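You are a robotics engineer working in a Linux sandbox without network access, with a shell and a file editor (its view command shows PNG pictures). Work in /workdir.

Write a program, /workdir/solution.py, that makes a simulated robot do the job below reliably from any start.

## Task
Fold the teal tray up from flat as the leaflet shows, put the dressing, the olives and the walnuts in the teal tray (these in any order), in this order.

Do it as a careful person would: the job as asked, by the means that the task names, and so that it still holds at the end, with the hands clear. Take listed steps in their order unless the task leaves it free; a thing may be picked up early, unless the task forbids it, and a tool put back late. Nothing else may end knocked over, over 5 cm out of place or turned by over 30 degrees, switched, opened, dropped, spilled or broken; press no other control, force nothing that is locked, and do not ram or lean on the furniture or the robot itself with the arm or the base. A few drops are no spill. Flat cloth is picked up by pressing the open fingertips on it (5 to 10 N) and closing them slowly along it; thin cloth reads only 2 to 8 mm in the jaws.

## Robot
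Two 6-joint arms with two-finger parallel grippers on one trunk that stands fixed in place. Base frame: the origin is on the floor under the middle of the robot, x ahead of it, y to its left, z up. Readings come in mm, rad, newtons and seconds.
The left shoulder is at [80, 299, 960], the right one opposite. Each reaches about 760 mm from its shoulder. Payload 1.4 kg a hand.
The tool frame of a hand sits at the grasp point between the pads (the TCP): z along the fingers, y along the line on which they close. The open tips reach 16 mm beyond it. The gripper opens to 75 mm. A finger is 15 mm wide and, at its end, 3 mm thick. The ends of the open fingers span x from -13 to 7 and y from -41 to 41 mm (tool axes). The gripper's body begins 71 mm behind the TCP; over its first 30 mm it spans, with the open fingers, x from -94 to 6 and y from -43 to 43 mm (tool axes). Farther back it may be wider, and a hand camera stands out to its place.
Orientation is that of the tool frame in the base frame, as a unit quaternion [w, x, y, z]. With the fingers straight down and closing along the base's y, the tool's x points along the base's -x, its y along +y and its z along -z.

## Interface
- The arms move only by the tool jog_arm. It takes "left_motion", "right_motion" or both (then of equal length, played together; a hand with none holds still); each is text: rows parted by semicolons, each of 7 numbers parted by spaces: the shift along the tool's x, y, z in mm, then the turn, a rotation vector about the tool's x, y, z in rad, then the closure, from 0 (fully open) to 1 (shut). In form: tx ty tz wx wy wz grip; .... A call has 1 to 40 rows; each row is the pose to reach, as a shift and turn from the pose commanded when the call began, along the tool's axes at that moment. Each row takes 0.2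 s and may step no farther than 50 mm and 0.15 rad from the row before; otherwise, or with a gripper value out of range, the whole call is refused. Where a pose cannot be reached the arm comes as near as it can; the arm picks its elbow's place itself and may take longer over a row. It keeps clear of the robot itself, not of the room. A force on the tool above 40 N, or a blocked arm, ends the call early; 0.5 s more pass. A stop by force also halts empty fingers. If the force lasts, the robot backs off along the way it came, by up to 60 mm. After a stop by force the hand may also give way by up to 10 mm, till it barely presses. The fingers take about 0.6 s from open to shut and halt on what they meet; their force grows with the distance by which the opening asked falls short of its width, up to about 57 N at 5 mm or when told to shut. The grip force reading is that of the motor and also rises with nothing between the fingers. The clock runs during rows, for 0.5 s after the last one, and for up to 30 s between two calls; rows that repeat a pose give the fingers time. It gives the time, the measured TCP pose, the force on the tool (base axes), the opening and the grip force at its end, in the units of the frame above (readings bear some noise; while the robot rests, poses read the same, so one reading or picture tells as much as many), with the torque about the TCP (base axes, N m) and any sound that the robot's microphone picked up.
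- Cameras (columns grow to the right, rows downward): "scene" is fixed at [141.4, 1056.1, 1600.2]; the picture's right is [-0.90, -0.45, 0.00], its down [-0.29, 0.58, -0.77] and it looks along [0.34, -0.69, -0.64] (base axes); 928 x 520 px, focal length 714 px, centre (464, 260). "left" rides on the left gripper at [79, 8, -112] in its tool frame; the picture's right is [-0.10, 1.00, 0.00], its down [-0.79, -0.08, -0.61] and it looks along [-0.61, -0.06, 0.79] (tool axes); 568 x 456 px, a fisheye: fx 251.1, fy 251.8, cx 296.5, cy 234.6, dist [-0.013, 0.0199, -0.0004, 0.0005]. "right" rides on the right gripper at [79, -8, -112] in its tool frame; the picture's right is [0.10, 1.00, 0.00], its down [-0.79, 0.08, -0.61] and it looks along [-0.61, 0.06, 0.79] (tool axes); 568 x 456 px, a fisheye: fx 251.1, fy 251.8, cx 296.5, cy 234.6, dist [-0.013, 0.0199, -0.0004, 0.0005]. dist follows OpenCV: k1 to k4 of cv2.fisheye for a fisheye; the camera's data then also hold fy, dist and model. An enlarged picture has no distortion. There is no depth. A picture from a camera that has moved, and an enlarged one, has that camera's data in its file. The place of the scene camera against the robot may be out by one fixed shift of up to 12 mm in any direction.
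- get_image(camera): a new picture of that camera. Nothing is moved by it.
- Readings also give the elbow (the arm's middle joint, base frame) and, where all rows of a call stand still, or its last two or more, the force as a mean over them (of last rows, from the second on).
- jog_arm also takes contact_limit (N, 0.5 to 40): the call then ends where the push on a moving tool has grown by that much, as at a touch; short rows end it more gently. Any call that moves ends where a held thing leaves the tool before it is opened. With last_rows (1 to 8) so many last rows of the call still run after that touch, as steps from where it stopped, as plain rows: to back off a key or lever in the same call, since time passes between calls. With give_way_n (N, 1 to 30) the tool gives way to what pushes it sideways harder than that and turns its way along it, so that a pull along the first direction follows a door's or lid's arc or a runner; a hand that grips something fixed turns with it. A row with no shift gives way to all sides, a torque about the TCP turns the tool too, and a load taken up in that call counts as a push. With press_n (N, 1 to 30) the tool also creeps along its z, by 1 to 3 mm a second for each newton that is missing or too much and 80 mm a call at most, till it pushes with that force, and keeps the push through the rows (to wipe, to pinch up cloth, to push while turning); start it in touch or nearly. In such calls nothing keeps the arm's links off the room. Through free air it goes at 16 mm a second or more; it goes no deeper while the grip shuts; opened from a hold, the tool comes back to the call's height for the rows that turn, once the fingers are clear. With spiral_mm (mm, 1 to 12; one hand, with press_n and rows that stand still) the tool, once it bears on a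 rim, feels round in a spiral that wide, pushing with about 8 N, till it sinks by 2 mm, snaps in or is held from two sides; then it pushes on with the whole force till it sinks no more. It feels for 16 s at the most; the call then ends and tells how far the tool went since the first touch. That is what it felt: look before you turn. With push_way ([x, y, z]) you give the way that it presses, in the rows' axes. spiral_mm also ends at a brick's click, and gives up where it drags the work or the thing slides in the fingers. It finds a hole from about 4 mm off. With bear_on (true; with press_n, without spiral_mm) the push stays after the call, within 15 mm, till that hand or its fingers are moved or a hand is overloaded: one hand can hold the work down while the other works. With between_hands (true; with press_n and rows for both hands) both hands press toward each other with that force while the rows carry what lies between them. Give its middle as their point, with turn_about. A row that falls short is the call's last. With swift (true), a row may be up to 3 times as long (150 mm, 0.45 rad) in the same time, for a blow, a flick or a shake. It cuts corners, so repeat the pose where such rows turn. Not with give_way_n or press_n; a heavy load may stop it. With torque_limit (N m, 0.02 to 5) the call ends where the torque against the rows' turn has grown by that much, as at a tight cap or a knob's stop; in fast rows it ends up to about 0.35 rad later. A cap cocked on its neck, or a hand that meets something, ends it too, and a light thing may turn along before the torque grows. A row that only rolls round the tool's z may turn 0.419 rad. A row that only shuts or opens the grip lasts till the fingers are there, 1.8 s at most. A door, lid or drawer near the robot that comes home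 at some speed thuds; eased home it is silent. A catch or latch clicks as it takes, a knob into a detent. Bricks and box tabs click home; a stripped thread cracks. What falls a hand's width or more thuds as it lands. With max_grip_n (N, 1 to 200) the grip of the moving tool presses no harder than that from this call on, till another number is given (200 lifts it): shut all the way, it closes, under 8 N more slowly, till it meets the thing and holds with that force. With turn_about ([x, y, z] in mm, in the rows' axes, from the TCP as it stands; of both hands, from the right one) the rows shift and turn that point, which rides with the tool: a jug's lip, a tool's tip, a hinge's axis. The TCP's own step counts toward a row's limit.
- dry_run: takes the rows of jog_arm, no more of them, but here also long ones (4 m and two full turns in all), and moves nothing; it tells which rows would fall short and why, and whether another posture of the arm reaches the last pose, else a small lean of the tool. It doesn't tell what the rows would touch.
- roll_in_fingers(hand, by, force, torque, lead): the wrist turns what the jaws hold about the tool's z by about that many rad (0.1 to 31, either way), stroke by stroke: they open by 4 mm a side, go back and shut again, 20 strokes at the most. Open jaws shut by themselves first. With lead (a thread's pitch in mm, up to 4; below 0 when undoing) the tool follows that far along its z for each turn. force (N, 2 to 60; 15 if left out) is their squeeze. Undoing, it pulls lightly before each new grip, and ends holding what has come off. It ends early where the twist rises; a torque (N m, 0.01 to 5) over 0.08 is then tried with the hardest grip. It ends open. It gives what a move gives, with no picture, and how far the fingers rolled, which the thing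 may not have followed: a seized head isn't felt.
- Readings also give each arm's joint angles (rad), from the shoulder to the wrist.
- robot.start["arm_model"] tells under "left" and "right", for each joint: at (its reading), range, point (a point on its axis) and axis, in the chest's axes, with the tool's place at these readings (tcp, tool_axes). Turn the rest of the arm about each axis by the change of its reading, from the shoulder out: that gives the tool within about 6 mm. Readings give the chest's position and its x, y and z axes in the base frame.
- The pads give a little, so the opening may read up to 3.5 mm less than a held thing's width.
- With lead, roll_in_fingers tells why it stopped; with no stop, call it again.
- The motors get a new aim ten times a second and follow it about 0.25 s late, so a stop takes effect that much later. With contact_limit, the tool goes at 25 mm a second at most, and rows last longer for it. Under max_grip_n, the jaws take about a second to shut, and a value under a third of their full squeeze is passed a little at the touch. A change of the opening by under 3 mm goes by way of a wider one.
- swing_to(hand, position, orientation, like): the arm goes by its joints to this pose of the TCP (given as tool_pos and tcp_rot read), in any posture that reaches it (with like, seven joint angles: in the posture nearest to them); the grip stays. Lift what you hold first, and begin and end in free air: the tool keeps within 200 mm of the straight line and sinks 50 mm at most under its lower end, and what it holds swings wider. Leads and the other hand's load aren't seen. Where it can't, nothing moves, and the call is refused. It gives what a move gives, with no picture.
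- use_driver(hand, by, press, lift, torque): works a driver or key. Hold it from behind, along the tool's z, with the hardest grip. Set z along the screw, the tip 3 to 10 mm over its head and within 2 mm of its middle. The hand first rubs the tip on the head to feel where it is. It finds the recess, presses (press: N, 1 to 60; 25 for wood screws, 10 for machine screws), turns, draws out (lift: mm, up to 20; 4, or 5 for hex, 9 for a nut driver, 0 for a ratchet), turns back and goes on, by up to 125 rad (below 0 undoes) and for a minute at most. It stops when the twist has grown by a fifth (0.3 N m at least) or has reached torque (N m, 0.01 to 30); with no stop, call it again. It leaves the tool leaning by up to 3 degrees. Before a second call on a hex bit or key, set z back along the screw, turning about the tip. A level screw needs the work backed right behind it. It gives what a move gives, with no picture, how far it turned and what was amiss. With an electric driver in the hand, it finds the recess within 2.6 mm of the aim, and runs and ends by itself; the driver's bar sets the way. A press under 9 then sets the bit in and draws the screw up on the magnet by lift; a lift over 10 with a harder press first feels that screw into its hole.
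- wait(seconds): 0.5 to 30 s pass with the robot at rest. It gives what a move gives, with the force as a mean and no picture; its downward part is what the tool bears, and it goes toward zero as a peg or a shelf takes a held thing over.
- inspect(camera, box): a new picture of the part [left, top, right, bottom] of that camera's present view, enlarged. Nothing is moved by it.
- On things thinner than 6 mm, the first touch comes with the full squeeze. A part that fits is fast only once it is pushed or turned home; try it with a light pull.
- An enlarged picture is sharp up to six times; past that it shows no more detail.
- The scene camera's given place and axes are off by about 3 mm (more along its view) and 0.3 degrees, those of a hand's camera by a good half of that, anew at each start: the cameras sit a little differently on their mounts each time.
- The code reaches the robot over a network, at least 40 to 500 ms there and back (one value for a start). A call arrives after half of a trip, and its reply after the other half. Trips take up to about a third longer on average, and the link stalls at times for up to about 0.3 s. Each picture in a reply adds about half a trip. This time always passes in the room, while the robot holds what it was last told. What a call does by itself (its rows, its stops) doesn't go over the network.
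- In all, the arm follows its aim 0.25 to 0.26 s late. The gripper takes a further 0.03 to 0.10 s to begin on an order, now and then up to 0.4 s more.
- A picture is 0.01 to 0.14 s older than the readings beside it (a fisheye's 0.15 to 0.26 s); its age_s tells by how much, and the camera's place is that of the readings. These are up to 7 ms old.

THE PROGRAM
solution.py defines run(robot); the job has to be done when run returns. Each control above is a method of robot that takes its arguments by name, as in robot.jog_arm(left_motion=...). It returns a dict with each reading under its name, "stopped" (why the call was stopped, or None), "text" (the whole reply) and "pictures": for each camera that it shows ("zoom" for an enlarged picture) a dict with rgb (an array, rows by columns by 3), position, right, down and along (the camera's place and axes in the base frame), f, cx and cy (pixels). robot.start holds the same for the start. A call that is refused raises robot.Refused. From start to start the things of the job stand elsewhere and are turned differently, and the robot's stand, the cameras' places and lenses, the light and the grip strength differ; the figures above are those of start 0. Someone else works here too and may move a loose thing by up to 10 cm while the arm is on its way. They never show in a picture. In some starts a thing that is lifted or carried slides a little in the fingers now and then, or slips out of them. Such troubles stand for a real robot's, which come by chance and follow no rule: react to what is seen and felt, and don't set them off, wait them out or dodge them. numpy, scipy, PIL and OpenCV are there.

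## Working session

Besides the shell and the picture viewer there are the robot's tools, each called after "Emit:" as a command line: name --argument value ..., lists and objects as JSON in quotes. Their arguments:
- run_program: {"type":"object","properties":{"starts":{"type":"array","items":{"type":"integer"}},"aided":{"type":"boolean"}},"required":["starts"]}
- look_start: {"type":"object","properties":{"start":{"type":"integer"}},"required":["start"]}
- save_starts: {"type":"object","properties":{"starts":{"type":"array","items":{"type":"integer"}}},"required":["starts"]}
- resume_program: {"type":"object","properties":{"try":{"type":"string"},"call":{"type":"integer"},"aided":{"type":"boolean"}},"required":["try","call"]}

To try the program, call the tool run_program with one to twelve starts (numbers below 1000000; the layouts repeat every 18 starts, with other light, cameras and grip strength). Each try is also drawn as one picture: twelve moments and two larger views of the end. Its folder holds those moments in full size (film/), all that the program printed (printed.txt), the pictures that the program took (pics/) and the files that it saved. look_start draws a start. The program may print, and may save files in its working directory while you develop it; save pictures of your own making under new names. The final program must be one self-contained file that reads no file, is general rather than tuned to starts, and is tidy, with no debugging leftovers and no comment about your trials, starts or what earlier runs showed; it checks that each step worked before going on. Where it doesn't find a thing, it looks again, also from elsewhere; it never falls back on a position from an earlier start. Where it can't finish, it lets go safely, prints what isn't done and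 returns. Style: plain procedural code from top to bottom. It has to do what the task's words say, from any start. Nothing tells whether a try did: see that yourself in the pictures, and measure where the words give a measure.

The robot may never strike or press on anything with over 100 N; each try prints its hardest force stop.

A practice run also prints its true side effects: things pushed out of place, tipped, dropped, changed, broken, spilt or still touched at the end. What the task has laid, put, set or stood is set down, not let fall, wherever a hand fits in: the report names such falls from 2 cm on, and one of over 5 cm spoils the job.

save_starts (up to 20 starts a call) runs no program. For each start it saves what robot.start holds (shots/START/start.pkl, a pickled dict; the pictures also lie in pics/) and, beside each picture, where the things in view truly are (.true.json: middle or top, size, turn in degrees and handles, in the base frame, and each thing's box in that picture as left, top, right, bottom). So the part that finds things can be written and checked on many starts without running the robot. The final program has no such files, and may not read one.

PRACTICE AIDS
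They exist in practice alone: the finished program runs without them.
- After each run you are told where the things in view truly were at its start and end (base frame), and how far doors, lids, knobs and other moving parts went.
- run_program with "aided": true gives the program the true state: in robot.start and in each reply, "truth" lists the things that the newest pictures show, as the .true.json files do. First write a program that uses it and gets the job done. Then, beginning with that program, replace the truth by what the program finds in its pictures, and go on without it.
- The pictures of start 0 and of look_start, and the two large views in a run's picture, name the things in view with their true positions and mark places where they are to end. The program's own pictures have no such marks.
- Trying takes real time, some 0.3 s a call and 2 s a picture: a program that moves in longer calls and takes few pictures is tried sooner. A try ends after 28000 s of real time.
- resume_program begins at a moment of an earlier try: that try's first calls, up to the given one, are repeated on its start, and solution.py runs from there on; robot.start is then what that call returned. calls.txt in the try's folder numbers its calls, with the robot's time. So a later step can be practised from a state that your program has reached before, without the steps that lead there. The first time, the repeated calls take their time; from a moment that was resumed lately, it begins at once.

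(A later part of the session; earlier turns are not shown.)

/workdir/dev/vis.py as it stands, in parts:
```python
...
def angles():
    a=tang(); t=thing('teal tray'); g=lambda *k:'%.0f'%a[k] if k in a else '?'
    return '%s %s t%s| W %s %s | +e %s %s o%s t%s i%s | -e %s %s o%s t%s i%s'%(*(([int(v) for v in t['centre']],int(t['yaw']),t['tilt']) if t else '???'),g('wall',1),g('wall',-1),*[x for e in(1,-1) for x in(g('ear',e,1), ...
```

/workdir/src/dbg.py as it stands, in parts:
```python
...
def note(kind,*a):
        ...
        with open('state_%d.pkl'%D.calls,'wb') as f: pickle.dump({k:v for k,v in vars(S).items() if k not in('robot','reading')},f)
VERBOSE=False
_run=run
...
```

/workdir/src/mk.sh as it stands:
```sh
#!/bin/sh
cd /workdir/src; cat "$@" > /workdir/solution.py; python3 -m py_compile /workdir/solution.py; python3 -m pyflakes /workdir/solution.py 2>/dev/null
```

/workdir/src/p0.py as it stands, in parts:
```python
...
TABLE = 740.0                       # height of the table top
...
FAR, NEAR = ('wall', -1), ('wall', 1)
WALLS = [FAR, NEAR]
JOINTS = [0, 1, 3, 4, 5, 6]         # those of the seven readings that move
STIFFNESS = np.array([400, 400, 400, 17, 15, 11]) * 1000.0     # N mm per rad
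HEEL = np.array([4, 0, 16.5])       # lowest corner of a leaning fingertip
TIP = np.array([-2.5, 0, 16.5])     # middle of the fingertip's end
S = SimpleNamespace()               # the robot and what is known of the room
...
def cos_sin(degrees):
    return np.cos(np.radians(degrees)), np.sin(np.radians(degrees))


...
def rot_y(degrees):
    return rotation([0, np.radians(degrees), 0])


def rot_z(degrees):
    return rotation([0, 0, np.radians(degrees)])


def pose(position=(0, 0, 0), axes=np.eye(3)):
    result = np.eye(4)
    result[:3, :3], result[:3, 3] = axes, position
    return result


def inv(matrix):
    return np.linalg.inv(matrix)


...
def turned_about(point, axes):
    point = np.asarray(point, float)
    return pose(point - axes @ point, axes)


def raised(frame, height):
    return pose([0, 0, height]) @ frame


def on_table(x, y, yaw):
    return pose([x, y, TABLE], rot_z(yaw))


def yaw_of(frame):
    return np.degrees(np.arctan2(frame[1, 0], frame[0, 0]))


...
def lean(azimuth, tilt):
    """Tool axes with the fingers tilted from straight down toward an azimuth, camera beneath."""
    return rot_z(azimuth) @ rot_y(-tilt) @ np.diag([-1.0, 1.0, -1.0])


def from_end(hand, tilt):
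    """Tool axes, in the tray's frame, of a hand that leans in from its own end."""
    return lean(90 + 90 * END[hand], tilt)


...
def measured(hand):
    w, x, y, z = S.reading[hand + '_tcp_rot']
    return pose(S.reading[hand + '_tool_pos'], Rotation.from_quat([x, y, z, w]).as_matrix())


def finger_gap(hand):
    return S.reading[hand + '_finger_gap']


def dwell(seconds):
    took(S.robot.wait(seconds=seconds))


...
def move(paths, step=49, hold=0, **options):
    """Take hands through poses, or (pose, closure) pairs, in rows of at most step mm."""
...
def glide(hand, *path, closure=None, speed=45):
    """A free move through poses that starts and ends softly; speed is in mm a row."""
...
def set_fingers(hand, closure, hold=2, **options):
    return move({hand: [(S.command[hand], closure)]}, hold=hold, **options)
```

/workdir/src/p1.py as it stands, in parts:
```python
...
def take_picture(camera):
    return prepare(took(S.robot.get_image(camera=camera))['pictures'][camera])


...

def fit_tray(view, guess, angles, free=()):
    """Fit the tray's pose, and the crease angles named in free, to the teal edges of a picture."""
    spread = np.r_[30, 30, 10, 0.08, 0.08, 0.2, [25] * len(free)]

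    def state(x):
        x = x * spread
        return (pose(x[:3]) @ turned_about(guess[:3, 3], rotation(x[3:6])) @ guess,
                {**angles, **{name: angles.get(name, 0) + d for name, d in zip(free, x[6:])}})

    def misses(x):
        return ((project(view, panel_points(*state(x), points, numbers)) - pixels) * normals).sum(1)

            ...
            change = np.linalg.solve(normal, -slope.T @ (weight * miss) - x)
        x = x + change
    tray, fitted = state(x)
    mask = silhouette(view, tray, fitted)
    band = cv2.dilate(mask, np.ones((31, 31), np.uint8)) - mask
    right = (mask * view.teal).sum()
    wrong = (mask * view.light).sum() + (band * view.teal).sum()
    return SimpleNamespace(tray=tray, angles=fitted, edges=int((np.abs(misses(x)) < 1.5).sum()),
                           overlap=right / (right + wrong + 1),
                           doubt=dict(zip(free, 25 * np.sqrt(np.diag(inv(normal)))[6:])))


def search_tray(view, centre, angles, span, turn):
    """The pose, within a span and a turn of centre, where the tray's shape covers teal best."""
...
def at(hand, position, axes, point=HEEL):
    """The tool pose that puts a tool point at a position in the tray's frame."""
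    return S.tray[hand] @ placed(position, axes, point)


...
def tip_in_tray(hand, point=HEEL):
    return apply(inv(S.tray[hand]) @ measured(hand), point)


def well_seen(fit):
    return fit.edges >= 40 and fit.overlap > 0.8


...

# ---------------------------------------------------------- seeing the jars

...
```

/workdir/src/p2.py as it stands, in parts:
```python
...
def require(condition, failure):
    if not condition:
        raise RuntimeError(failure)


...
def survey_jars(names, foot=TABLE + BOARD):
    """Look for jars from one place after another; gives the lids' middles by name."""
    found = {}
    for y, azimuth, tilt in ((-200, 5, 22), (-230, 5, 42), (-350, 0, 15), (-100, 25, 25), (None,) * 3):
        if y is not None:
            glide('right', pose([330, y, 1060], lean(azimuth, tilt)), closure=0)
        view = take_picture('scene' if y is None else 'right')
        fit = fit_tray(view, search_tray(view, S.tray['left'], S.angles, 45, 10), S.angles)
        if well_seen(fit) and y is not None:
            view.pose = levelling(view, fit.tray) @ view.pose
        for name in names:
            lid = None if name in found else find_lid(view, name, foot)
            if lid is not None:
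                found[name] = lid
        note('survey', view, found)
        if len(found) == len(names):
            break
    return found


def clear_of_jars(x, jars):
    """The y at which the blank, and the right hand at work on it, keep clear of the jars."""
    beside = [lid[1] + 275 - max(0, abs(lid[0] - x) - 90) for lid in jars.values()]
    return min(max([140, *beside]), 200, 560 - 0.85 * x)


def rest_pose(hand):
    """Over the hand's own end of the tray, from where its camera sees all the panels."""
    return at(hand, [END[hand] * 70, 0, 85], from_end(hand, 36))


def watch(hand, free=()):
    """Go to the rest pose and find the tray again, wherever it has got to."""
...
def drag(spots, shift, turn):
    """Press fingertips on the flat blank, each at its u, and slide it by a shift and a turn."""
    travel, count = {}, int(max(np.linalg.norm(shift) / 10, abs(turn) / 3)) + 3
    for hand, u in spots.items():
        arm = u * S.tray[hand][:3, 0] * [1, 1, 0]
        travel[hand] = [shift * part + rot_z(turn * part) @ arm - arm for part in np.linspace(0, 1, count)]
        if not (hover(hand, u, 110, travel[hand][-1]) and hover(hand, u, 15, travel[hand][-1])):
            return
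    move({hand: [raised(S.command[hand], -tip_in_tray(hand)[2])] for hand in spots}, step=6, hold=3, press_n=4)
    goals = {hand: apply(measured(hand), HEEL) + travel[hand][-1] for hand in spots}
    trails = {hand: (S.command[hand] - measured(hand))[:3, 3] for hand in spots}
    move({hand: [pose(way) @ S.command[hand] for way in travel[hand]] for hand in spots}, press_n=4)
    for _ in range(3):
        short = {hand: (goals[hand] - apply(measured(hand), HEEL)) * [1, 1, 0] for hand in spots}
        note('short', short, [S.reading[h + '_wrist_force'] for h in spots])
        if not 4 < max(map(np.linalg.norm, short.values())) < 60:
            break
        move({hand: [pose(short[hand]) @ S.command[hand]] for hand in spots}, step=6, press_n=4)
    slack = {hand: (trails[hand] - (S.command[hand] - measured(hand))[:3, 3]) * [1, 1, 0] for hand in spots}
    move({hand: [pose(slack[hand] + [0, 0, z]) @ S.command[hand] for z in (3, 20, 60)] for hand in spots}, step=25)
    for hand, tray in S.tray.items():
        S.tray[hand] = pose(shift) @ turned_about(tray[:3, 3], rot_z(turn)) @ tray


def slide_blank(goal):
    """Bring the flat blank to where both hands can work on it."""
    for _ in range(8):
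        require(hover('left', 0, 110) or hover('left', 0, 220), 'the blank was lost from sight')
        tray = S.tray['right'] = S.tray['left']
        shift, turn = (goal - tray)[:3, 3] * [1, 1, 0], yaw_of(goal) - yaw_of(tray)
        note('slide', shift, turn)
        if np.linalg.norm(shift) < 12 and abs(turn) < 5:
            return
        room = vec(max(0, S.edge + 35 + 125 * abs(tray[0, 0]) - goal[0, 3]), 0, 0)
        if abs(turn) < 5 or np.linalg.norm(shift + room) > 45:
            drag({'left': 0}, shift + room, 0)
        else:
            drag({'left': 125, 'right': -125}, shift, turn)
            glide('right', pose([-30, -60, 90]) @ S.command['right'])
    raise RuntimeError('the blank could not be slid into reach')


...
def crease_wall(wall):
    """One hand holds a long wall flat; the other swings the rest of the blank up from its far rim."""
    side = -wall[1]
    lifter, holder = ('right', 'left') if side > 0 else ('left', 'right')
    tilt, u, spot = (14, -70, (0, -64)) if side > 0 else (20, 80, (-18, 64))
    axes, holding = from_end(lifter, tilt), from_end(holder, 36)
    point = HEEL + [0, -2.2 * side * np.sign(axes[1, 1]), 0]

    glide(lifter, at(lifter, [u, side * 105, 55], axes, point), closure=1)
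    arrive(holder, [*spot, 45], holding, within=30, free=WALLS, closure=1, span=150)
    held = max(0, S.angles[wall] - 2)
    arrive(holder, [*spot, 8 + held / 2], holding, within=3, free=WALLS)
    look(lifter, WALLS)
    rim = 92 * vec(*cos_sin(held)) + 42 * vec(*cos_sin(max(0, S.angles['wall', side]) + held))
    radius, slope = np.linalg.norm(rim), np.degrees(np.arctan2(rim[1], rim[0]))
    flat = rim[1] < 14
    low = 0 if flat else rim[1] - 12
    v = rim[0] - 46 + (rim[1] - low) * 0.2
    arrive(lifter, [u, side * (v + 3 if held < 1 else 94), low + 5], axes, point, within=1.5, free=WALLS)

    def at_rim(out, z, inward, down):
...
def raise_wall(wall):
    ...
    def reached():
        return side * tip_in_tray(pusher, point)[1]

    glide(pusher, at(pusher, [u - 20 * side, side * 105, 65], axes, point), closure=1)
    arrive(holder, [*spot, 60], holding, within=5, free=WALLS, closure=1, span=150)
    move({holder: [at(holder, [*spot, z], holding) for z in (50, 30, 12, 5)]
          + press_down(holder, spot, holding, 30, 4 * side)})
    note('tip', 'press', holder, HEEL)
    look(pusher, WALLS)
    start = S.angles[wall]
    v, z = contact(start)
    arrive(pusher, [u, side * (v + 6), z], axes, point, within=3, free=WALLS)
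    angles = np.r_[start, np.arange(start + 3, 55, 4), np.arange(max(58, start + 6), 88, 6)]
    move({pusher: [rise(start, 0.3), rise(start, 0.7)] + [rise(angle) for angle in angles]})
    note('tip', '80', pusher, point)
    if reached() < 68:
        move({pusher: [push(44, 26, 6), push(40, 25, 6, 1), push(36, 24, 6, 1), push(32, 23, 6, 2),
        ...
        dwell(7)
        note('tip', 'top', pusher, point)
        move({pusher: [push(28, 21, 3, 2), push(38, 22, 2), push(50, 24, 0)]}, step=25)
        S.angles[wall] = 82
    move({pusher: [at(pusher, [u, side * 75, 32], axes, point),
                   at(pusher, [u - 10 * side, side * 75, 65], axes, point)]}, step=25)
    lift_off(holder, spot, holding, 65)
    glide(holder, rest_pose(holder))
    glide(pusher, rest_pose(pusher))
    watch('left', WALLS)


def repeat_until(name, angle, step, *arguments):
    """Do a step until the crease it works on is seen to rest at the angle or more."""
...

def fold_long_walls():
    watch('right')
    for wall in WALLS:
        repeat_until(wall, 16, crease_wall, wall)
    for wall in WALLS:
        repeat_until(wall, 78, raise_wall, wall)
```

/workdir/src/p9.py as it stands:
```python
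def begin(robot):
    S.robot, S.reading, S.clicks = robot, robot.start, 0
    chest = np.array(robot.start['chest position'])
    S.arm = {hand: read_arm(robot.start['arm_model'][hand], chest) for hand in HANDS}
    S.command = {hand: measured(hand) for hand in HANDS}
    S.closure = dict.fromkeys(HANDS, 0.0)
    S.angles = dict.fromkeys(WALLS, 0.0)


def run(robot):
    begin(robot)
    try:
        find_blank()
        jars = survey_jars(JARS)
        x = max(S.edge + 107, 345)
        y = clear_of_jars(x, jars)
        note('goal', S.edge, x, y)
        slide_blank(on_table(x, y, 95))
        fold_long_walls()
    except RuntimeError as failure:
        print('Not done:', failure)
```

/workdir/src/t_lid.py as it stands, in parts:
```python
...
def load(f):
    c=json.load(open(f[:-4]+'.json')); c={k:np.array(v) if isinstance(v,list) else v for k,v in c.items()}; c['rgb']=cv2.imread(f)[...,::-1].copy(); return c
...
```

```bash
cd /workdir/runs; cut -c1-190 058_start17/log.txt
```

```text
3 5s survey {'dressing': array([-2.,  4., -4.]), 'olives': array([-11.,   5.,   1.])}
5 7s survey {'dressing': array([-2.,  4., -4.]), 'olives': array([-11.,   5.,   1.]), 'walnuts': array([ 28., -10.,   0.])}
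5 7s goal 258.0 365.0 140 (442 24 y144 t0) W -0 -0
7 10s    look l 163 0.97  d6 [ -1.  -1. 112.] 
7 10s slide [-76. 111.   0.] -48.35500460413101 (442 24 y144 t0) W -0 -0
9 12s    look l 161 0.97  d1 [ -0.   0. 110.] 
11 14s    look l 133 0.98  d3 [ 2.  1. 16.] 
13 20s short {'left': array([-25.,  26.,   0.])} [[2.9, -5.5, 9.6]] (427 87 y144 t0) W 0 0
14 22s short {'left': array([-5., -4.,  0.])} [[2.6, -3.6, 9.9]] (414 111 y144 t0) W 0 0
15 23s short {'left': array([-1., -6.,  0.])} [[3.7, -2.3, 7.9]] (411 113 y144 t0) W 0 0
19 27s    look l 162 0.97  d24 [ 19.  -8. 102.] 
19 27s slide [-43.  21.   0.] -48.13414009792905 (410 113 y144 t0) W 0 0
21 30s    look l 171 0.95  d5 [124.  -1. 116.] 
23 32s    look l 133 0.96  d4 [129.   0.  17.] 
25 36s    look r 180 0.97  d37 [-135.   18.   82.] 
27 38s    look r 136 0.97  d12 [-130.   -5.  119.] 
29 40s    look r 148 0.98  d10 [-124.  -11.   20.] 
31 42s    look r 149 0.98  d3 [-121.   -1.    9.] 
33 49s short {'left': array([ 5.,  0., -0.]), 'right': array([-53., -29.,   0.])} [[-2.3, 1.1, 0.6], [5.4, -0.9, 12.8]] (385 144 y119 t0) W 0 0
37 55s    look l 152 0.97  d33 [ -8.  35. 106.] 
39 57s    look l 198 0.97  d1 [ -1.   1. 111.] 
39 57s slide [-23. -19.   0.] -23.467782778808527 (391 152 y119 t0) W 0 0
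41 60s    look l 243 0.95  d7 [127.  -4. 115.] 
43 62s    look l 206 0.96  d4 [130.   2.  16.] 
45 65s    look r 91 0.84  d63 [-151.   29.   51.] 
46 66s   ! ["right hand out of reach, approached as far as the arm can: row 1 (row 1: the arm can't take that pose from this posture; short by 11.0 mm and 0.017 ra"]
47 66s    look r 10 0.67 BAD d130 [-255.  -41.   45.] 
48 69s   ! ["right hand out of reach, approached as far as the arm can: row 1 (row 1: the arm can't take that pose from this posture; short by 8.0 mm and 0.017 rad", 'stopped in row 2 (right
49 69s    look r 182 0.97  d49 [-145.   40.    8.] 
51 71s    look r 234 0.96  d18 [-128.  -14.  124.] 
53 73s    look r 205 0.97  d17 [-124.    8.    4.] 
55 75s    look r 212 0.97  d3 [-123.    2.    9.] 
57 80s short {'left': array([ 4., -2., -0.]), 'right': array([-29., -20.,  -0.])} [[-0.8, 0.6, 0.6], [4.1, 0.8, 10.2]] (375 142 y110 t0) W 0 0
58 82s short {'left': array([ 0.,  1., -0.]), 'right': array([-3., -9., -0.])} [[-2.9, 0.9, 4.5], [4.7, 3.6, 10.4]] (363 136 y104 t0) W 0 0
59 83s short {'left': array([-1.,  2., -0.]), 'right': array([ 2., -4., -0.])} [[-2.1, 0.1, 4.1], [4.1, 4.4, 8.7]] (361 134 y103 t0) W 0 0
63 89s    look l 182 0.97  d11 [-10.  -3. 108.] 
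63 89s slide [ 7. -2.  0.] -6.9506229875198215 (361 134 y103 t0) W 0 0
65 91s    look l 235 0.95  d6 [126.  -4. 114.] 
67 94s    look l 211 0.97  d3 [128.   4.  16.] 
69 96s    look r 226 0.96  d26 [-135.  -11.   85.] 
71 98s    look r 191 0.97  d7 [-121.   -2.   15.] 
73 102s short {'left': array([ 5.,  1., -0.]), 'right': array([-7., -5., -0.])} [[-1.8, 0.0, 1.2], [1.1, 0.3, 6.6]] (361 134 y103 t0) W 0 0
74 102s short {'left': array([-0.,  0.,  0.]), 'right': array([-6., -5., -0.])} [[-3.5, 0.1, 4.3], [3.0, 1.2, 6.6]] (361 135 y102 t0) W 0 0
75 104s short {'left': array([-0.,  0.,  0.]), 'right': array([-5., -4., -0.])} [[-2.3, -0.2, 5.2], [3.6, 1.4, 6.7]] (361 134 y102 t0) W 0 0
80 110s    look l 183 0.97  d9 [ -7.  -5. 107.] 
80 110s slide [ 7. -1.  0.] -6.346494374402852 (360 134 y102 t0) W 0 0
82 113s    look l 237 0.95  d6 [125.  -4. 116.] 
84 115s    look l 213 0.97  d3 [129.   3.  16.] 
86 118s    look r 225 0.96  d27 [-139.   -5.   91.] 
88 120s    look r 193 0.97  d7 [-121.   -5.   18.] 
90 124s short {'left': array([ 4.,  1., -0.]), 'right': array([-6., -4., -0.])} [[-0.9, 0.2, 1.2], [2.1, 1.2, 7.7]] (361 134 y102 t0) W 0 0
91 125s short {'left': array([-1., -0.,  0.]), 'right': array([-5., -4., -0.])} [[-3.2, 0.2, 6.8], [2.7, 2.2, 5.7]] (361 134 y102 t0) W 0 0
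92 126s short {'left': array([-1., -0.,  0.]), 'right': array([-5., -3., -0.])} [[-3.7, -0.2, 4.6], [3.7, 2.3, 6.9]] (361 134 y102 t0) W 0 0
97 132s    look l 184 0.97  d9 [ -6.  -2. 108.] 
97 132s slide [ 7. -1.  0.] -5.514887665726022 (361 134 y101 t0) W 0 0
99 135s    look l 236 0.95  d6 [126.  -5. 115.] 
101 137s    look l 214 0.97  d4 [128.   2.  14.] 
103 139s    look r 224 0.96  d27 [-139.   -7.   95.] 
105 141s    look r 190 0.97  d7 [-121.   -4.   15.] 
107 145s short {'left': array([ 3., -0., -0.]), 'right': array([-4., -3., -0.])} [[-1.4, 0.4, 1.0], [2.0, 1.3, 8.2]] (361 134 y101 t0) W 0 0
108 146s short {'left': array([ 2.,  0., -0.]), 'right': array([-4., -2., -0.])} [[-2.6, 0.3, 2.5], [2.6, 2.6, 6.3]] (361 134 y101 t0) W 0 0
109 146s short {'left': array([ 2.,  0., -0.]), 'right': array([-4., -3., -0.])} [[-3.0, -0.2, 6.8], [4.6, 1.5, 5.4]] (361 134 y101 t0) W 0 0
114 153s    look l 185 0.97  d9 [ -7.  -2. 107.] 
114 153s slide [ 6. -1.  0.] -5.300420073329619 (361 134 y101 t0) W 0 0
116 156s    look l 240 0.95  d6 [125.  -4. 115.] 
118 158s    look l 218 0.97  d3 [128.   1.  16.] 
120 160s    look r 228 0.96  d27 [-139.   -7.   96.] 
122 162s    look r 196 0.97  d8 [-122.   -3.   12.] 
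124 166s short {'left': array([14., -1., -0.]), 'right': array([-5., -3., -0.])} [[-5.0, 0.9, 2.3], [1.2, 1.4, 6.7]] (362 135 y101 t0) W 0 0
125 167s short {'left': array([ 0.,  0., -0.]), 'right': array([-4., -3., -0.])} [[-3.2, -1.5, 5.1], [2.0, 2.7, 6.7]] (363 135 y100 t0) W 0 0
126 168s short {'left': array([-0.,  0., -0.]), 'right': array([-3., -3., -0.])} [[-2.7, 0.1, 5.8], [3.7, 2.1, 5.8]] (363 135 y100 t0) W 0 0
131 174s    look l 189 0.97  d7 [ -5.   1. 109.] 
131 174s slide [ 4. -1.  0.] -3.6497211342264677 (364 135 y100 t0) W 0 0
132 177s   ! ['right hand out of reach, approached as far as the arm can: row 10 (row 10: the arm would meet the other arm; short by 14.0 mm and 0.14 rad)']
133 177s    look r 206 0.96  d32 [-100.   -0.  141.] 
134 178s   ! ['right hand out of reach, approached as far as the arm can: row 1 (row 1: the arm would meet the other arm; short by 8.0 mm and 0.017 rad)']
136 182s    look l 121 0.97  d11 [ -9. -64.  57.] w-=4/0 w+=-20/0
138 184s    look l 111 0.96  d9 [ -8. -63.  16.] w-=6/0 w+=-18/0
140 185s    look l 104 0.90  d2 [ -1. -64.  10.] w-=9/0 w+=-17/0
141 185s    look r 185 0.96  d1 [-96.   1. 140.] w-=1/0 w+=-1/0
143 188s    look r 126 0.98  d14 [-62.  84.   9.] w-=0/0 w+=-1/0
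145 190s    look r 124 0.98  d2 [-70.  94.   2.] w-=0/0 w+=-1/0
147 192s    look r 124 0.98  d1 [-71.  97.   6.] w-=0/0 w+=-1/0
149 196s    push r [-75.  77.  -1.] c [-67.  60.  -1.] F [0. 4. 7.] g 0.0 
151 205s    top r [-62. -13. 118.] c [-63. -12. 116.] F [-1.  1.  1.] g 0.0 
157 214s    look l 192 0.96  d48 [116.  -5.  95.] w-=1/0 w+=-3/1
157 214s STEP crease_wall ('wall', -1) est W 1 -3 |? ? o? t? i? |? ? o? t? i? TRUE (368 134 y102 t0) W 0 1
160 219s    look l 150 0.98  d6 [  2. -61.  41.] w-=-2/0 w+=0/1
162 221s    look l 136 0.98  d2 [  3. -63.   8.] w-=-5/0 w+=1/1
163 221s    look r 172 0.97  d34 [-90.  98.  48.] w-=-1/0 w+=0/1
165 224s    look r 128 0.98  d4 [-67.  90.   7.] w-=-1/0 w+=-1/1
167 225s    look r 128 0.98  d1 [-71.  95.   2.] w-=-1/0 w+=0/1
169 227s    look r 128 0.98  d1 [-69.  94.   6.] w-=-1/0 w+=0/1
171 229s    look r 128 0.98  d1 [-69.  94.   6.] w-=-1/0 w+=0/1
173 233s    push r [-72.  85.  -1.] c [-67.  59.  -0.] F [-0.  7. 11.] g 0.0 
175 242s    top r [-63.   4. 118.] c [-64. -10. 119.] F [-1.  4.  4.] g 0.0 
181 251s    look l 194 0.98  d6 [65. -2. 88.] w-=26/30 w+=1/1
181 251s STEP crease_wall ('wall', -1) est W 26 1 |? ? o? t? i? |? ? o? t? i? TRUE (370 133 y103 t0) W 30 1
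184 256s    look r 152 0.98  d6 [-19.  68.  39.] w-=28/30 w+=-2/1
186 258s    look r 143 0.98  d4 [-14.  61.  10.] w-=28/30 w+=-4/1
188 259s    look r 140 0.99  d2 [-18.  65.   7.] w-=28/30 w+=-4/1
189 259s    look l 133 0.97  d5 [  76. -104.   53.] w-=29/30 w+=-1/1
191 262s    look l 112 0.97  d2 [ 84. -91.  16.] w-=37/30 w+=-1/1
193 263s    look l 110 0.97  d1 [ 82. -91.  12.] w-=38/30 w+=-1/1
195 265s    look l 110 0.98  d1 [ 80. -89.  12.] w-=32/30 w+=-1/1
197 267s    look l 109 0.98  d1 [ 79. -91.  14.] w-=33/30 w+=-1/1
199 271s    push l [ 80. -81.   9.] c [ 83. -59.   7.] F [ 1. -4.  1.] g 0.0 
201 280s    top l [82. -4. 98.] c [84.  4. 98.] F [ 1. -3.  1.] g 0.0 
207 288s    look l 192 0.97  d4 [73. -2. 88.] w-=33/33 w+=22/24
207 288s STEP crease_wall ('wall', 1) est W 33 22 |? ? o? t? i? |? ? o? t? i? TRUE (369 133 y103 t0) W 33 24
210 292s    look r 139 0.98  d4 [-22.  19.  61.] w-=31/33 w+=16/24
211 295s    press r [-29.  18.  -6.] c [-64.  27. -31.] F [ 1.  0. 25.] g 0.0 
212 295s    look l 89 0.98  d4 [  74. -106.   62.] w-=34/33 w+=21/24
214 297s    look l 40 0.98  d3 [ 56. -91.  12.] w-=33/33 w+=20/24
215 300s    80 l [ 56. -58.  26.] c [ 56. -31.  24.] F [ 3. -6.  4.] g 0.0 
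219 314s    top l [ 51. -25.  13.] c [63.  6.  4.] F [ 1. -3.  9.] g 0.0 
226 323s    look l 145 0.97  d4 [68. -5. 85.] w-=88/86 w+=24/24
226 323s STEP raise_wall ('wall', -1) est W 88 24 |? ? o? t? i? |? ? o? t? i? TRUE (369 133 y103 t0) W 86 24
229 327s    look l 126 0.98  d5 [ 17. -11.  60.] w-=89/86 w+=22/24
231 329s    look l 123 0.98  d2 [ 22. -16.  61.] w-=87/86 w+=23/24
232 332s    press l [24. -9. -3.] c [ 58.  24. -21.] F [ 1. -2. 26.] g 0.0 
233 332s    look r 90 0.98  d12 [-75. 104.  52.] w-=88/86 w+=22/24
235 333s    look r 76 0.99  d5 [-53.  88.   8.] w-=86/86 w+=23/24
237 335s    look r 62 0.99  d1 [-53.  92.   2.] w-=85/86 w+=25/24
238 339s    80 r [-54.  45.  30.] c [-54.  30.  37.] F [-1.  5.  2.] g 0.0 
241 352s    top r [-55.  17.  14.] c [-64.  19.   7.] F [-1.  3.  9.] g 0.0 
248 361s    look l 98 0.93  d9 [62.  2. 80.] w-=94/86 w+=89/89
248 361s STEP raise_wall ('wall', 1) est W 94 89 |? ? o? t? i? |? ? o? t? i? TRUE (370 132 y103 t0) W 86 89 |-5 -12 o0 t1 i-0 |-5 -12 o0 t1 i0
```

```bash
cd /workdir/runs/058_start17; sed -n 28,52p calls.txt | tr '\n' ';'; python3 - <<'E'
import pickle,numpy as np,cv2
np.set_printoptions(precision=2,suppress=True,linewidth=200)
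L=pickle.load(open('looks.pkl','rb')); T=[]
for l in L:
    if l['hand']=='right' and 25<=l['call']<=55:
        t=l['tool']; print(l['call'],t[:3,3].round(),'z',t[:3,2],'x',t[:3,0])
        if l['call'] in(31,45,47,49): T.append(cv2.imdecode(l['png'],1)[...,::-1])
cv2.imwrite('/tmp/a.png',cv2.resize(np.hstack(T),None,fx=.7,fy=.7))
E
```

```text
28 40.4 s jog_arm;29 40.6 s get_image;30 42.1 s jog_arm;31 42.3 s get_image;32 44.2 s jog_arm;33 48.7 s jog_arm;34 50.5 s jog_arm;35 52.6 s jog_arm;36 54.8 s jog_arm;37 54.9 s get_image;38 57.4 s jog_arm;39 57.6 s get_image;40 60.0 s jog_arm;41 60.1 s get_image;42 62.3 s jog_arm;43 62.4 s get_image;44 64.6 s jog_arm;45 64.8 s get_image;46 66.0 s jog_arm;47 66.1 s get_image;48 68.8 s jog_arm;49 68.9 s get_image;50 71.1 s jog_arm;51 71.2 s get_image;52 73.4 s jog_arm;25 [509.  39. 856.] z [ 0.31  0.27 -0.91] x [-0.73 -0.54 -0.41]
27 [509.  54. 887.] z [ 0.38  0.35 -0.85] x [-0.68 -0.52 -0.52]
29 [507.  63. 787.] z [ 0.36  0.35 -0.86] x [-0.69 -0.53 -0.5 ]
31 [501.  54. 777.] z [ 0.36  0.34 -0.87] x [-0.69 -0.53 -0.49]
45 [467.  60. 838.] z [ 0.17  0.21 -0.96] x [-0.72 -0.64 -0.27]
47 [473.  65. 833.] z [ 0.19  0.22 -0.96] x [-0.71 -0.64 -0.29]
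49 [429.  29. 763.] z [-0.    0.06 -1.  ] x [-0.75 -0.67 -0.04]
51 [452.  57. 874.] z [ 0.22  0.25 -0.94] x [-0.71 -0.63 -0.33]
53 [437.  57. 767.] z [ 0.18  0.23 -0.96] x [-0.7  -0.65 -0.28]
55 [442.  58. 774.] z [ 0.21  0.26 -0.94] x [-0.69 -0.65 -0.33]
```

View /tmp/a.png

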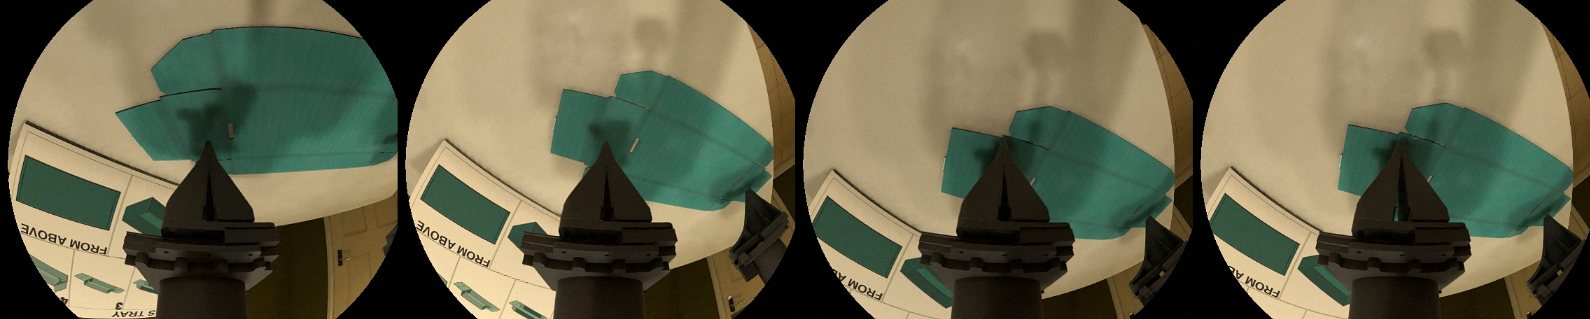

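```bash
cd /workdir/src && python3 - <<'E'
s=open('p1.py').read()
s=s.replace('''def fit_tray(view, guess, angles, free=()):
    """Fit the tray's pose, and the crease angles named in free, to the teal edges of a picture."""
    spread = np.r_[30, 30, 10, 0.08, 0.08, 0.2, [25] * len(free)]
''','''def fit_tray(view, guess, angles, free=(), play=25):
    """Fit the tray's pose, and within some play the crease angles named in free, to a picture."""
    spread = np.r_[30, 30, 10, 0.08, 0.08, 0.2, [play] * len(free)]
''').replace("""                           overlap=right / (right + wrong + 1),
                           doubt=dict(zip(free, 25 * np.sqrt(np.diag(inv(normal)))[6:])))""","""                           overlap=right / (right + wrong + 1))""")
a=s.index("def well_seen"); b=s.index("# ---------------------------------------------------------- seeing the jars")
s=s[:a]+'''def well_seen(fit, overlap=0.9):
    return (fit.edges >= 35 and fit.overlap > overlap
            and fit.tray[2, 2] > 0.975 and abs(fit.tray[2, 3] - TABLE) < 35)


def look(hand, free=(), span=0):
    """Renew a hand's estimate of the tray and of the free crease angles; True if it saw them.

    With a span the tray is also searched for that far from where it was thought to be."""
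    S.command[hand] = measured(hand)
    view, guesses = take_picture(hand), [S.tray[hand]]
    if span:
        guesses.append(search_tray(view, S.tray[hand], S.angles, span, 40))
    loose, play = (free, 25) if free else ([name for name in S.angles if S.angles[name]], 3)
    fit = max((fit_tray(view, guess, S.angles, loose, play) for guess in guesses),
              key=lambda fit: fit.overlap + fit.edges / 2000)
    note('look', hand, view, free, fit)
    if well_seen(fit):
        S.tray[hand] = fit.tray
        S.angles.update({name: fit.angles[name] for name in free})
    return well_seen(fit)


def arrive(hand, position, axes, point=HEEL, within=4, closure=None, span=0):
    """Bring a tool point to a position in the tray's frame, correcting by eye."""
    for _ in range(4):
        glide(hand, at(hand, position, axes, point), closure=closure)
        seen = look(hand, span=span)
        if np.linalg.norm(tip_in_tray(hand, point) - position) < within:
            break
    return seen


'''+s[b:]
s=s.replace(", play=25)",", slack=25)").replace("within some play","within some slack").replace("[play] *","[slack] *").replace("loose, play","loose, slack")
open('p1.py','w').write(s)
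s=open('p2.py').read()
s=s.replace(", free=WALLS","").replace("look(lifter, WALLS)","look(lifter, span=45)").replace("look(pusher, WALLS)","look(pusher)")
s=s.replace("if well_seen(fit) and y is not None","if well_seen(fit, 0.8) and y is not None")
s=s.replace("""        travel[hand] = [shift * part + rot_z(turn * part) @ arm - arm for part in np.linspace(0, 1, count)]
""","""        travel[hand] = [shift * part + rot_z(turn * part) @ arm - arm for part in np.linspace(0, 1, count)]
        last = travel[hand][-1] - travel[hand][-2]
        travel[hand].append(travel[hand][-1] + 6 * last / (np.linalg.norm(last) + 0.3))
""")
s=s.replace("if not 4 < max(map(np.linalg.norm, short.values())) < 60:","if not 5 < max(map(np.linalg.norm, short.values())) < 90:")
s=s.replace("for z in (3, 20, 60)]","for z in (3, 20, 90)]")
s=s.replace("abs(turn) < 5:\n            return","abs(turn) < 6:\n            return").replace("if abs(turn) < 5 or","if abs(turn) < 6 or")
s=s.replace("            glide('right', pose([-30, -60, 90]) @ S.command['right'])\n","            park_right()\n")
s=s.replace('''def clear_of_jars''','''def park_right():
    S.command['right'] = start = measured('right')
    glide('right', raised(start, max(0, 940 - start[2, 3])), pose([300, -170, 990], lean(35, 20)))


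def clear_of_jars''')
s=s.replace("""def fold_long_walls():
    watch('right')
""","""def fold_long_walls():
    watch('left')
    watch('right')
""")
s=s.replace("""    glide(pusher, rest_pose(pusher))
    watch('left', WALLS)""","""    glide(pusher, rest_pose(pusher))
    watch('left', WALLS + [('ear', end, side) for end in (1, -1)])""")
open('p2.py','w').write(s)
s=open('p9.py').read()
s=s.replace("on_table(x, y, 95))\n        fold_long_walls()\n","on_table(x, y, 93))\n        fold_long_walls()\n        fold_ends(on_table(max(S.edge + 70, 350), y, 78))\n")
s=s.replace("S.angles = dict.fromkeys(WALLS, 0.0)","S.angles = dict.fromkeys(WALLS + EARS + FLAPS, 0.0)")
open('p9.py','w').write(s)
s=open('p0.py').read()
s=s.replace("WALLS = [FAR, NEAR]\n","""WALLS = [FAR, NEAR]                 # a crease is named by its kind and the signs of its u and v
EARS = [('ear', end, side) for end in (1, -1) for side in (1, -1)]
FLAPS = [(kind, end) for end in (1, -1) for kind in ('outer', 'top', 'inner')]
""")
open('p0.py','w').write(s)
E
cat > p3.py <<'E'
# ------------------------------------------------- holding the tray by a wall

def pinch(hand, wall, u, tilt):
    """Take a long wall between the fingers; it then stands upright."""
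    axes = from_end(hand, tilt)
    for _ in range(3):
        v = wall[1] * (46 + 20 * cos_sin(S.angles[wall])[0])
        if arrive(hand, [u, v, 65], axes, TIP, closure=0.55, span=150):
            glide(hand, at(hand, [u, v, 13], axes, TIP), speed=25)
            set_fingers(hand, 1)
            note('tip', 'pinch', hand, TIP)
            if 0.4 < finger_gap(hand) < 4:
                return
            let_go(hand)
    raise RuntimeError('a wall of the tray could not be taken hold of')


def let_go(hand):
    set_fingers(hand, 0.6)
    glide(hand, raised(S.command[hand], 65))
    S.command[hand] = measured(hand)


def carry(shift, turn):
    """Lift the tray a little by its near wall, shift and turn it, and set it down."""
    pinch('left', NEAR, -30 if turn > 45 else 0, 0)
    tray, held = S.tray['left'], inv(S.tray['left']) @ S.command['left']
    inward = min(0, S.edge + 115 - tray[0, 3] - shift[0] / 2) * (turn > 45)
    frames = [pose(shift * part + [inward * np.sin(np.pi * part) ** 2, 0, 0]) @ tray @ pose(axes=rot_z(turn * part))
              for part in np.linspace(0, 1, 13)]
    if glide('left', *[raised(frame @ held, 16) for frame in frames], speed=35):
        glide('left', frames[-1] @ held, speed=15)
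    note('tip', 'carried', 'left', TIP)
    now = measured('left') @ inv(held)
    S.tray['left'] = pose([*now[:2, 3], tray[2, 3]], tray[:3, :3] @ rot_z(yaw_of(now) - yaw_of(tray)))
    let_go('left')


def bring(goal, reverse=False):
    """Set the tray down at a goal, its other end toward the left hand if reversed."""
    park_right()
    for _ in range(5):
        tray = S.tray['left']
        shift = (goal - tray)[:3, 3] * [1, 1, 0]
        turn = (yaw_of(goal) + 180 * reverse - yaw_of(tray) + 90) % 360 - 90
        note('mark', 'bring', shift, turn)
        if np.linalg.norm(shift) < 20 and abs(turn) < 9:
            break
        carry(shift, turn)
        require(any(arrive('left', [0, 0, height], from_end('left', 0), within=30, span=150)
                    for height in (100, 180)), 'the tray was lost from sight')
    else:
        raise RuntimeError('the tray could not be moved')
    if reverse:
        S.tray['left'] = S.tray['left'] @ pose(axes=rot_z(180))
        S.angles = {(name[0], *(-sign for sign in name[1:])): angle for name, angle in S.angles.items()}
        glide('left', *[at('left', [0, 0, 110], lean(azimuth, 0)) for azimuth in (0, -60, -120)])
    S.tray['right'] = S.tray['left']
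    watch('left', WALLS + [name for name in EARS if S.angles[name] < 45])


# ------------------------------------------------------------------ the ends

def tuck_ear(ear):
    """The right hand holds a wall upright; the left sweeps its ear round into the tray."""
    side, axes = ear[2], lean(-90, 20)
    wall = ('wall', side)

    def sweep(*spots):
        move({'left': [at('left', [u, side * v, 10], axes, TIP) for u, v in spots]}, step=5)

    glide('left', at('left', [133, 0, 80], axes, TIP), closure=1)
    pinch('right', wall, -30, 32)
    glide('right', raised(S.command['right'], 4), speed=10)
    resting, S.angles[wall] = S.angles[wall], 90
    c, s = cos_sin(min(0, S.angles[ear]))
    for height, within in ((55, 6), (10, 3)):
        arrive('left', [103 + 32 * c, side * (72 - 32 * s), height], axes, TIP, within, span=45 * (height > 10))
    sweep((135, 62), (134, 40), (132, 30), (128, 11), (85, 11), (72, 14), (72, 28))
    dwell(2)
    note('tip', 'ear', 'left', TIP)
    move({'left': [at('left', [74, side * 10, z], axes, TIP) for z in (10, 65)]}, step=15)
    glide('right', raised(S.command['right'], -4), speed=10)
    let_go('right')
    glide('right', raised(rest_pose('right'), 10))
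    S.angles[wall], S.angles[ear] = resting, 90
    watch('left', WALLS + [ear])


def crease_flap():
    """Tip the tray up on its left end, so that the table bends the flap there."""
    park_right()
    pinch('left', NEAR, 15, 4)
    tray, held = S.tray['left'], inv(S.tray['left']) @ S.command['left']
    path = [tray @ pose([0, 0, 3]) @ turned_about([105, 0, 0], rot_y(angle)) @ held
            for angle in np.linspace(0, 70, 10)]
    glide('left', *path, speed=25)
    dwell(5)
    note('tip', 'tipped', 'left', TIP)
    glide('left', *path[-2::-1], tray @ held, speed=25)
    let_go('left')
    S.angles['outer', 1] = 38
    watch('left', WALLS + [('outer', 1)])


def roll_flap():
    """The right hand holds the tray; the left forks the flap up, rolls it over and clicks it home."""
    def fork(u, z, tilt, gap):
        axes = rot_y(tilt) @ lean(-90, 15)
        outer_finger = TIP + [0, -np.sign(axes[0, 1]) * gap / 2, 0]
        return at('left', [u, 0, z], axes, outer_finger), 1 - gap / 75

    start, closure = fork(130, 110, 0, 42)
    glide('left', raised(S.command['left'], 30), start, closure=closure)
    watch('right')
    pinch('right', NEAR, -30, 32)
    resting, S.angles[NEAR] = S.angles[NEAR], 90
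    look('left', [('outer', 1)], span=45)
    c, s = cos_sin(S.angles['outer', 1])
    u, z = 121 + 88 * c, 88 * s - 22
    glide('left', fork(u, z + 58, 22, 42)[0])
    look('left', [('outer', 1)])
    glide('left', fork(u, z, 22, 42)[0])
    move({'left': [fork(150, z + 14, 22, 42), fork(125, 70, 22, 42), fork(104, 75, 22, 42)]}, step=8, hold=1)
    for leg in ((90, 73), (78, 65)), ((71, 54), (69, 43)):
        move({'left': [fork(*spot, 22, 42) for spot in leg]}, step=3, hold=1)
    for leg in (((71, 39, 19, 42), (72, 35, 17, 38.5)), ((74, 30, 14, 35), (77, 26, 12, 31.5)),
                ((80, 22, 9, 28), (83, 19, 7, 24.5)), ((87, 15, 5, 21), (90, 12, 3, 17), (94, 11, 0, 13))):
        move({'left': [fork(*spot) for spot in leg]}, hold=2)
        note('tip', 'roll', 'left', TIP)
    shut, clicks = fork(100, 11, 0, 6)[0], S.clicks
    move({'left': [(shut, 1)]}, hold=3, max_grip_n=35)
    note('tip', 'shut', 'left', TIP)
    for depth in (6, 8, 10):
        move({'left': [shut]}, step=3, hold=5, max_grip_n=6)
        move({'left': [raised(shut, -depth)]}, step=1.5, hold=3, max_grip_n=6)
        note('tip', 'seat', 'left', TIP)
        if S.clicks > clicks:
            break
    move({'left': [(shut, 0.7)]}, hold=4, max_grip_n=200)
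    glide('left', raised(shut, 80))
    let_go('right')
    glide('right', raised(rest_pose('right'), 10))
    S.angles[NEAR] = resting
    S.angles.update({('outer', 1): 90, ('top', 1): 90, ('inner', 1): 90})
    watch('left', WALLS)
    note('step', 'roll', S.clicks - clicks)
    require(S.clicks > clicks, 'no click')


def fold_ends(station):
    for reverse in (False, True):
        bring(station, reverse)
        watch('right')
        for side in (1, -1):
            repeat_until(('ear', 1, side), 70, tuck_ear, ('ear', 1, side))
    for reverse in (False, True):
        bring(station, reverse)
        repeat_until(('outer', 1), 25, crease_flap)
        roll_flap()


E
sed -i "s/^VERBOSE=False/VERBOSE=True/" dbg.py
./mk.sh p0.py p1.py p2.py p3.py p9.py dbg.py
```

```text
(no output)
```

Emit:
run_program --starts '[0,5]' --aided true

```text
start 0: the program ran to its end; ended at 229 s after 176 calls; force stops 1, the hardest at 40 N; side effects: none; picture: runs/059_start0/film.png
truly, at the start (base frame, mm): teal tray middle [541.0, 275.0, 741.0], turned -98.0 degrees; dressing middle [450.0, -109.0, 796.0], turned 48.0 degrees; teal tray inside top [545.0, 275.0, 742.0], turned -98.0 degrees; olives middle [528.0, -95.0, 790.0], turned 56.0 degrees; walnuts middle [607.0, -81.0, 783.0], turned 64.0 degrees; teal tray front wall middle [475.0, 285.0, 741.0], turned to -0.0 degrees (shut 90.0, open 0.0); teal tray right front ear middle [460.0, 163.0, 741.0], turned to 0.0 degrees (shut 90.0, open 0.0); teal tray left front ear middle [494.0, 406.0, 741.0], turned to 0.0 degrees (shut 90.0, open 0.0); teal tray right outer wall middle [524.0, 150.0, 741.0], turned to 0.0 degrees (shut 90.0, open 0.0); teal tray right wall top middle [521.0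, 127.0, 741.0], turned to -0.0 degrees (shut 90.0, open 0.0); teal tray right inner wall middle [518.0, 104.0, 741.0], turned to -0.0 degrees (shut 90.0, open 0.0); teal tray left outer wall middle [559.0, 401.0, 741.0], turned to 0.0 degrees (shut 90.0, open 0.0); teal tray left wall top middle [562.0, 424.0, 741.0], turned to -0.0 degrees (shut 90.0, open 0.0); teal tray back wall middle [608.0, 266.0, 741.0], turned to -0.0 degrees (shut 90.0, open 0.0); teal tray left inner wall middle [565.0, 447.0, 741.0], turned to -0.0 degrees (shut 90.0, open 0.0); teal tray right back ear middle [589.0, 145.0, 741.0], turned to 0.0 degrees (shut 90.0, open 0.0)
truly, at the end (base frame, mm): teal tray middle [478.0, 171.0, 741.0], turned -86.0 degrees; dressing middle [450.0, -109.0, 796.0], turned 48.0 degrees; teal tray inside top [482.0, 171.0, 742.0], turned -86.0 degrees; olives middle [528.0, -95.0, 790.0], turned 56.0 degrees; walnuts middle [607.0, -81.0, 783.0], turned 64.0 degrees; teal tray right back ear middle [536.0, 53.0, 760.0], turned to -3.9 degrees (shut 90.0, open 0.0); teal tray right front ear middle [440.0, 45.0, 760.0], turned to -0.5 degrees (shut 90.0, open 0.0); teal tray back wall middle [526.0, 175.0, 762.0], turned to 85.9 degrees (shut 90.0, open 0.0); teal tray front wall middle [431.0, 167.0, 762.0], turned to 85.1 degrees (shut 90.0, open 0.0); teal tray right outer wall middle [488.0, 44.0, 741.0], turned to 0.0 degrees (shut 90.0, open 0.0); teal tray right wall top middle [490.0, 21.0, 741.0], turned to 0.2 degrees (shut 90.0, open 0.0); teal tray right inner wall middle [491.0, -1.0, 741.0], turned to -0.0 degrees (shut 90.0, open 0.0); teal tray left front ear middle [421.0, 290.0, 760.0], turned to -0.5 degrees (shut 90.0, open 0.0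); teal tray left outer wall middle [468.0, 298.0, 741.0], turned to 0.0 degrees (shut 90.0, open 0.0); teal tray left back ear middle [517.0, 297.0, 760.0], turned to -3.9 degrees (shut 90.0, open 0.0); teal tray left wall top middle [467.0, 321.0, 741.0], turned to 0.2 degrees (shut 90.0, open 0.0)
truly, parts that move: teal tray front wall turns from 90 (shut) to 0 (open) degrees: -0 at the start, -0 to 143.8 on the way, 85.1 at the end; teal tray right front ear turns from 90 (shut) to 0 (open) degrees: 0 at the start, -13.4 to 0.4 on the way, -0.5 at the end; teal tray left front ear turns from 90 (shut) to 0 (open) degrees: 0 at the start, -13.4 to 0.3 on the way, -0.5 at the end; teal tray right outer wall turns from 90 (shut) to 0 (open) degrees: 0 at the start, -0.1 to 0.9 on the way, 0 at the end; teal tray right wall top turns from 90 (shut) to 0 (open) degrees: -0 at the start, -0 to 0.2 on the way, 0.2 at the end; teal tray right inner wall turns from 90 (shut) to 0 (open) degrees: -0 at the start, -0 to -0 on the way, -0 at the end; teal tray left outer wall turns from 90 (shut) to 0 (open) degrees: 0 at the start, 0 to 0.9 on the way, 0 at the end; teal tray left wall top turns from 90 (shut) to 0 (open) degrees: -0 at the start, -0 to 0.3 on the way, 0.2 at the end
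Not done: a wall of the tray could not be taken hold of

start 5: the program ran to its end; ended at 203 s after 128 calls; force stops 0; side effects: none; picture: runs/059_start5/film.png
truly, at the start (base frame, mm): teal tray middle [330.0, 266.0, 741.0], turned 109.0 degrees; dressing middle [367.0, -253.0, 796.0], turned 149.0 degrees; teal tray inside top [326.0, 264.0, 742.0], turned 109.0 degrees; olives middle [338.0, -179.0, 790.0], turned 157.0 degrees; walnuts middle [309.0, -104.0, 783.0], turned 165.0 degrees; teal tray back wall middle [267.0, 243.0, 741.0], turned to -0.0 degrees (shut 90.0, open 0.0); prep board middle [338.0, -179.0, 746.0], turned -159.0 degrees; teal tray front wall middle [393.0, 288.0, 741.0], turned to -0.0 degrees (shut 90.0, open 0.0); teal tray left outer wall middle [372.0, 146.0, 741.0], turned to 0.0 degrees (shut 90.0, open 0.0); teal tray left back ear middle [309.0, 128.0, 741.0], turned to 0.0 degrees (shut 90.0, open 0.0); teal tray left wall top middle [380.0, 124.0, 741.0], turned to -0.0 degrees (shut 90.0, open 0.0); teal tray left front ear middle [432.0, 172.0, 741.0], turned to 0.0 degrees (shut 90.0, open 0.0); teal tray left inner wall middle [388.0, 102.0, 741.0], turned to -0.0 degrees (shut 90.0, open 0.0); teal tray right outer wall middle [288.0, 385.0, 741.0], turned to 0.0 degrees (shut 90.0, open 0.0); teal tray right back ear middle [228.0, 359.0, 741.0], turned to 0.0 degrees (shut 90.0, open 0.0); teal tray right front ear middle [351.0, 403.0, 741.0], turned to 0.0 degrees (shut 90.0, open 0.0)
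truly, at the end (base frame, mm): teal tray middle [334.0, 172.0, 741.0], turned 101.0 degrees; dressing middle [367.0, -253.0, 796.0], turned 149.0 degrees; teal tray inside top [330.0, 171.0, 742.0], turned 101.0 degrees; olives middle [338.0, -179.0, 790.0], turned 157.0 degrees; walnuts middle [309.0, -104.0, 783.0], turned 165.0 degrees; teal tray right front ear middle [374.0, 305.0, 741.0], turned to 0.0 degrees (shut 90.0, open 0.0); teal tray right outer wall middle [309.0, 296.0, 741.0], turned to -0.0 degrees (shut 90.0, open 0.0); teal tray right wall top middle [304.0, 319.0, 741.0], turned to 0.9 degrees (shut 90.0, open 0.0); teal tray right inner wall middle [300.0, 341.0, 741.0], turned to -0.0 degrees (shut 90.0, open 0.0); teal tray right back ear middle [246.0, 279.0, 741.0], turned to 0.0 degrees (shut 90.0, open 0.0); teal tray front wall middle [400.0, 185.0, 741.0], turned to 0.1 degrees (shut 90.0, open 0.0); teal tray back wall middle [268.0, 158.0, 741.0], turned to 0.2 degrees (shut 90.0, open 0.0); prep board middle [338.0, -179.0, 746.0], turned -159.0 degrees; teal tray left front ear middle [422.0, 64.0, 741.0], turned to 0.1 degrees (shut 90.0, open 0.0); teal tray left outer wall middle [359.0, 47.0, 741.0], turned to -0.0 degrees (shut 90.0, open 0.0); tray leaflet middle [619.0, 221.0, 873.0], turned -99.0 degrees
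truly, parts that move: teal tray back wall turns from 90 (shut) to 0 (open) degrees: -0 at the start, -0 to 0.2 on the way, 0.2 at the end; teal tray front wall turns from 90 (shut) to 0 (open) degrees: -0 at the start, -0 to 0.1 on the way, 0.1 at the end; teal tray left outer wall turns from 90 (shut) to 0 (open) degrees: 0 at the start, -0.1 to 0.1 on the way, -0 at the end; teal tray left back ear turns from 90 (shut) to 0 (open) degrees: 0 at the start, 0 to 0.2 on the way, 0.2 at the end; teal tray left wall top turns from 90 (shut) to 0 (open) degrees: -0 at the start, -0 to 1.4 on the way, 1.3 at the end; teal tray left front ear turns from 90 (shut) to 0 (open) degrees: 0 at the start, 0 to 0.1 on the way, 0.1 at the end; teal tray left inner wall turns from 90 (shut) to 0 (open) degrees: -0 at the start, -0 to 0.1 on the way, 0.1 at the end; teal tray right outer wall turns from 90 (shut) to 0 (open) degrees: 0 at the start, -0.1 to 0.1 on the way, -0 at the end
Not done: the blank could not be slid into reach
```

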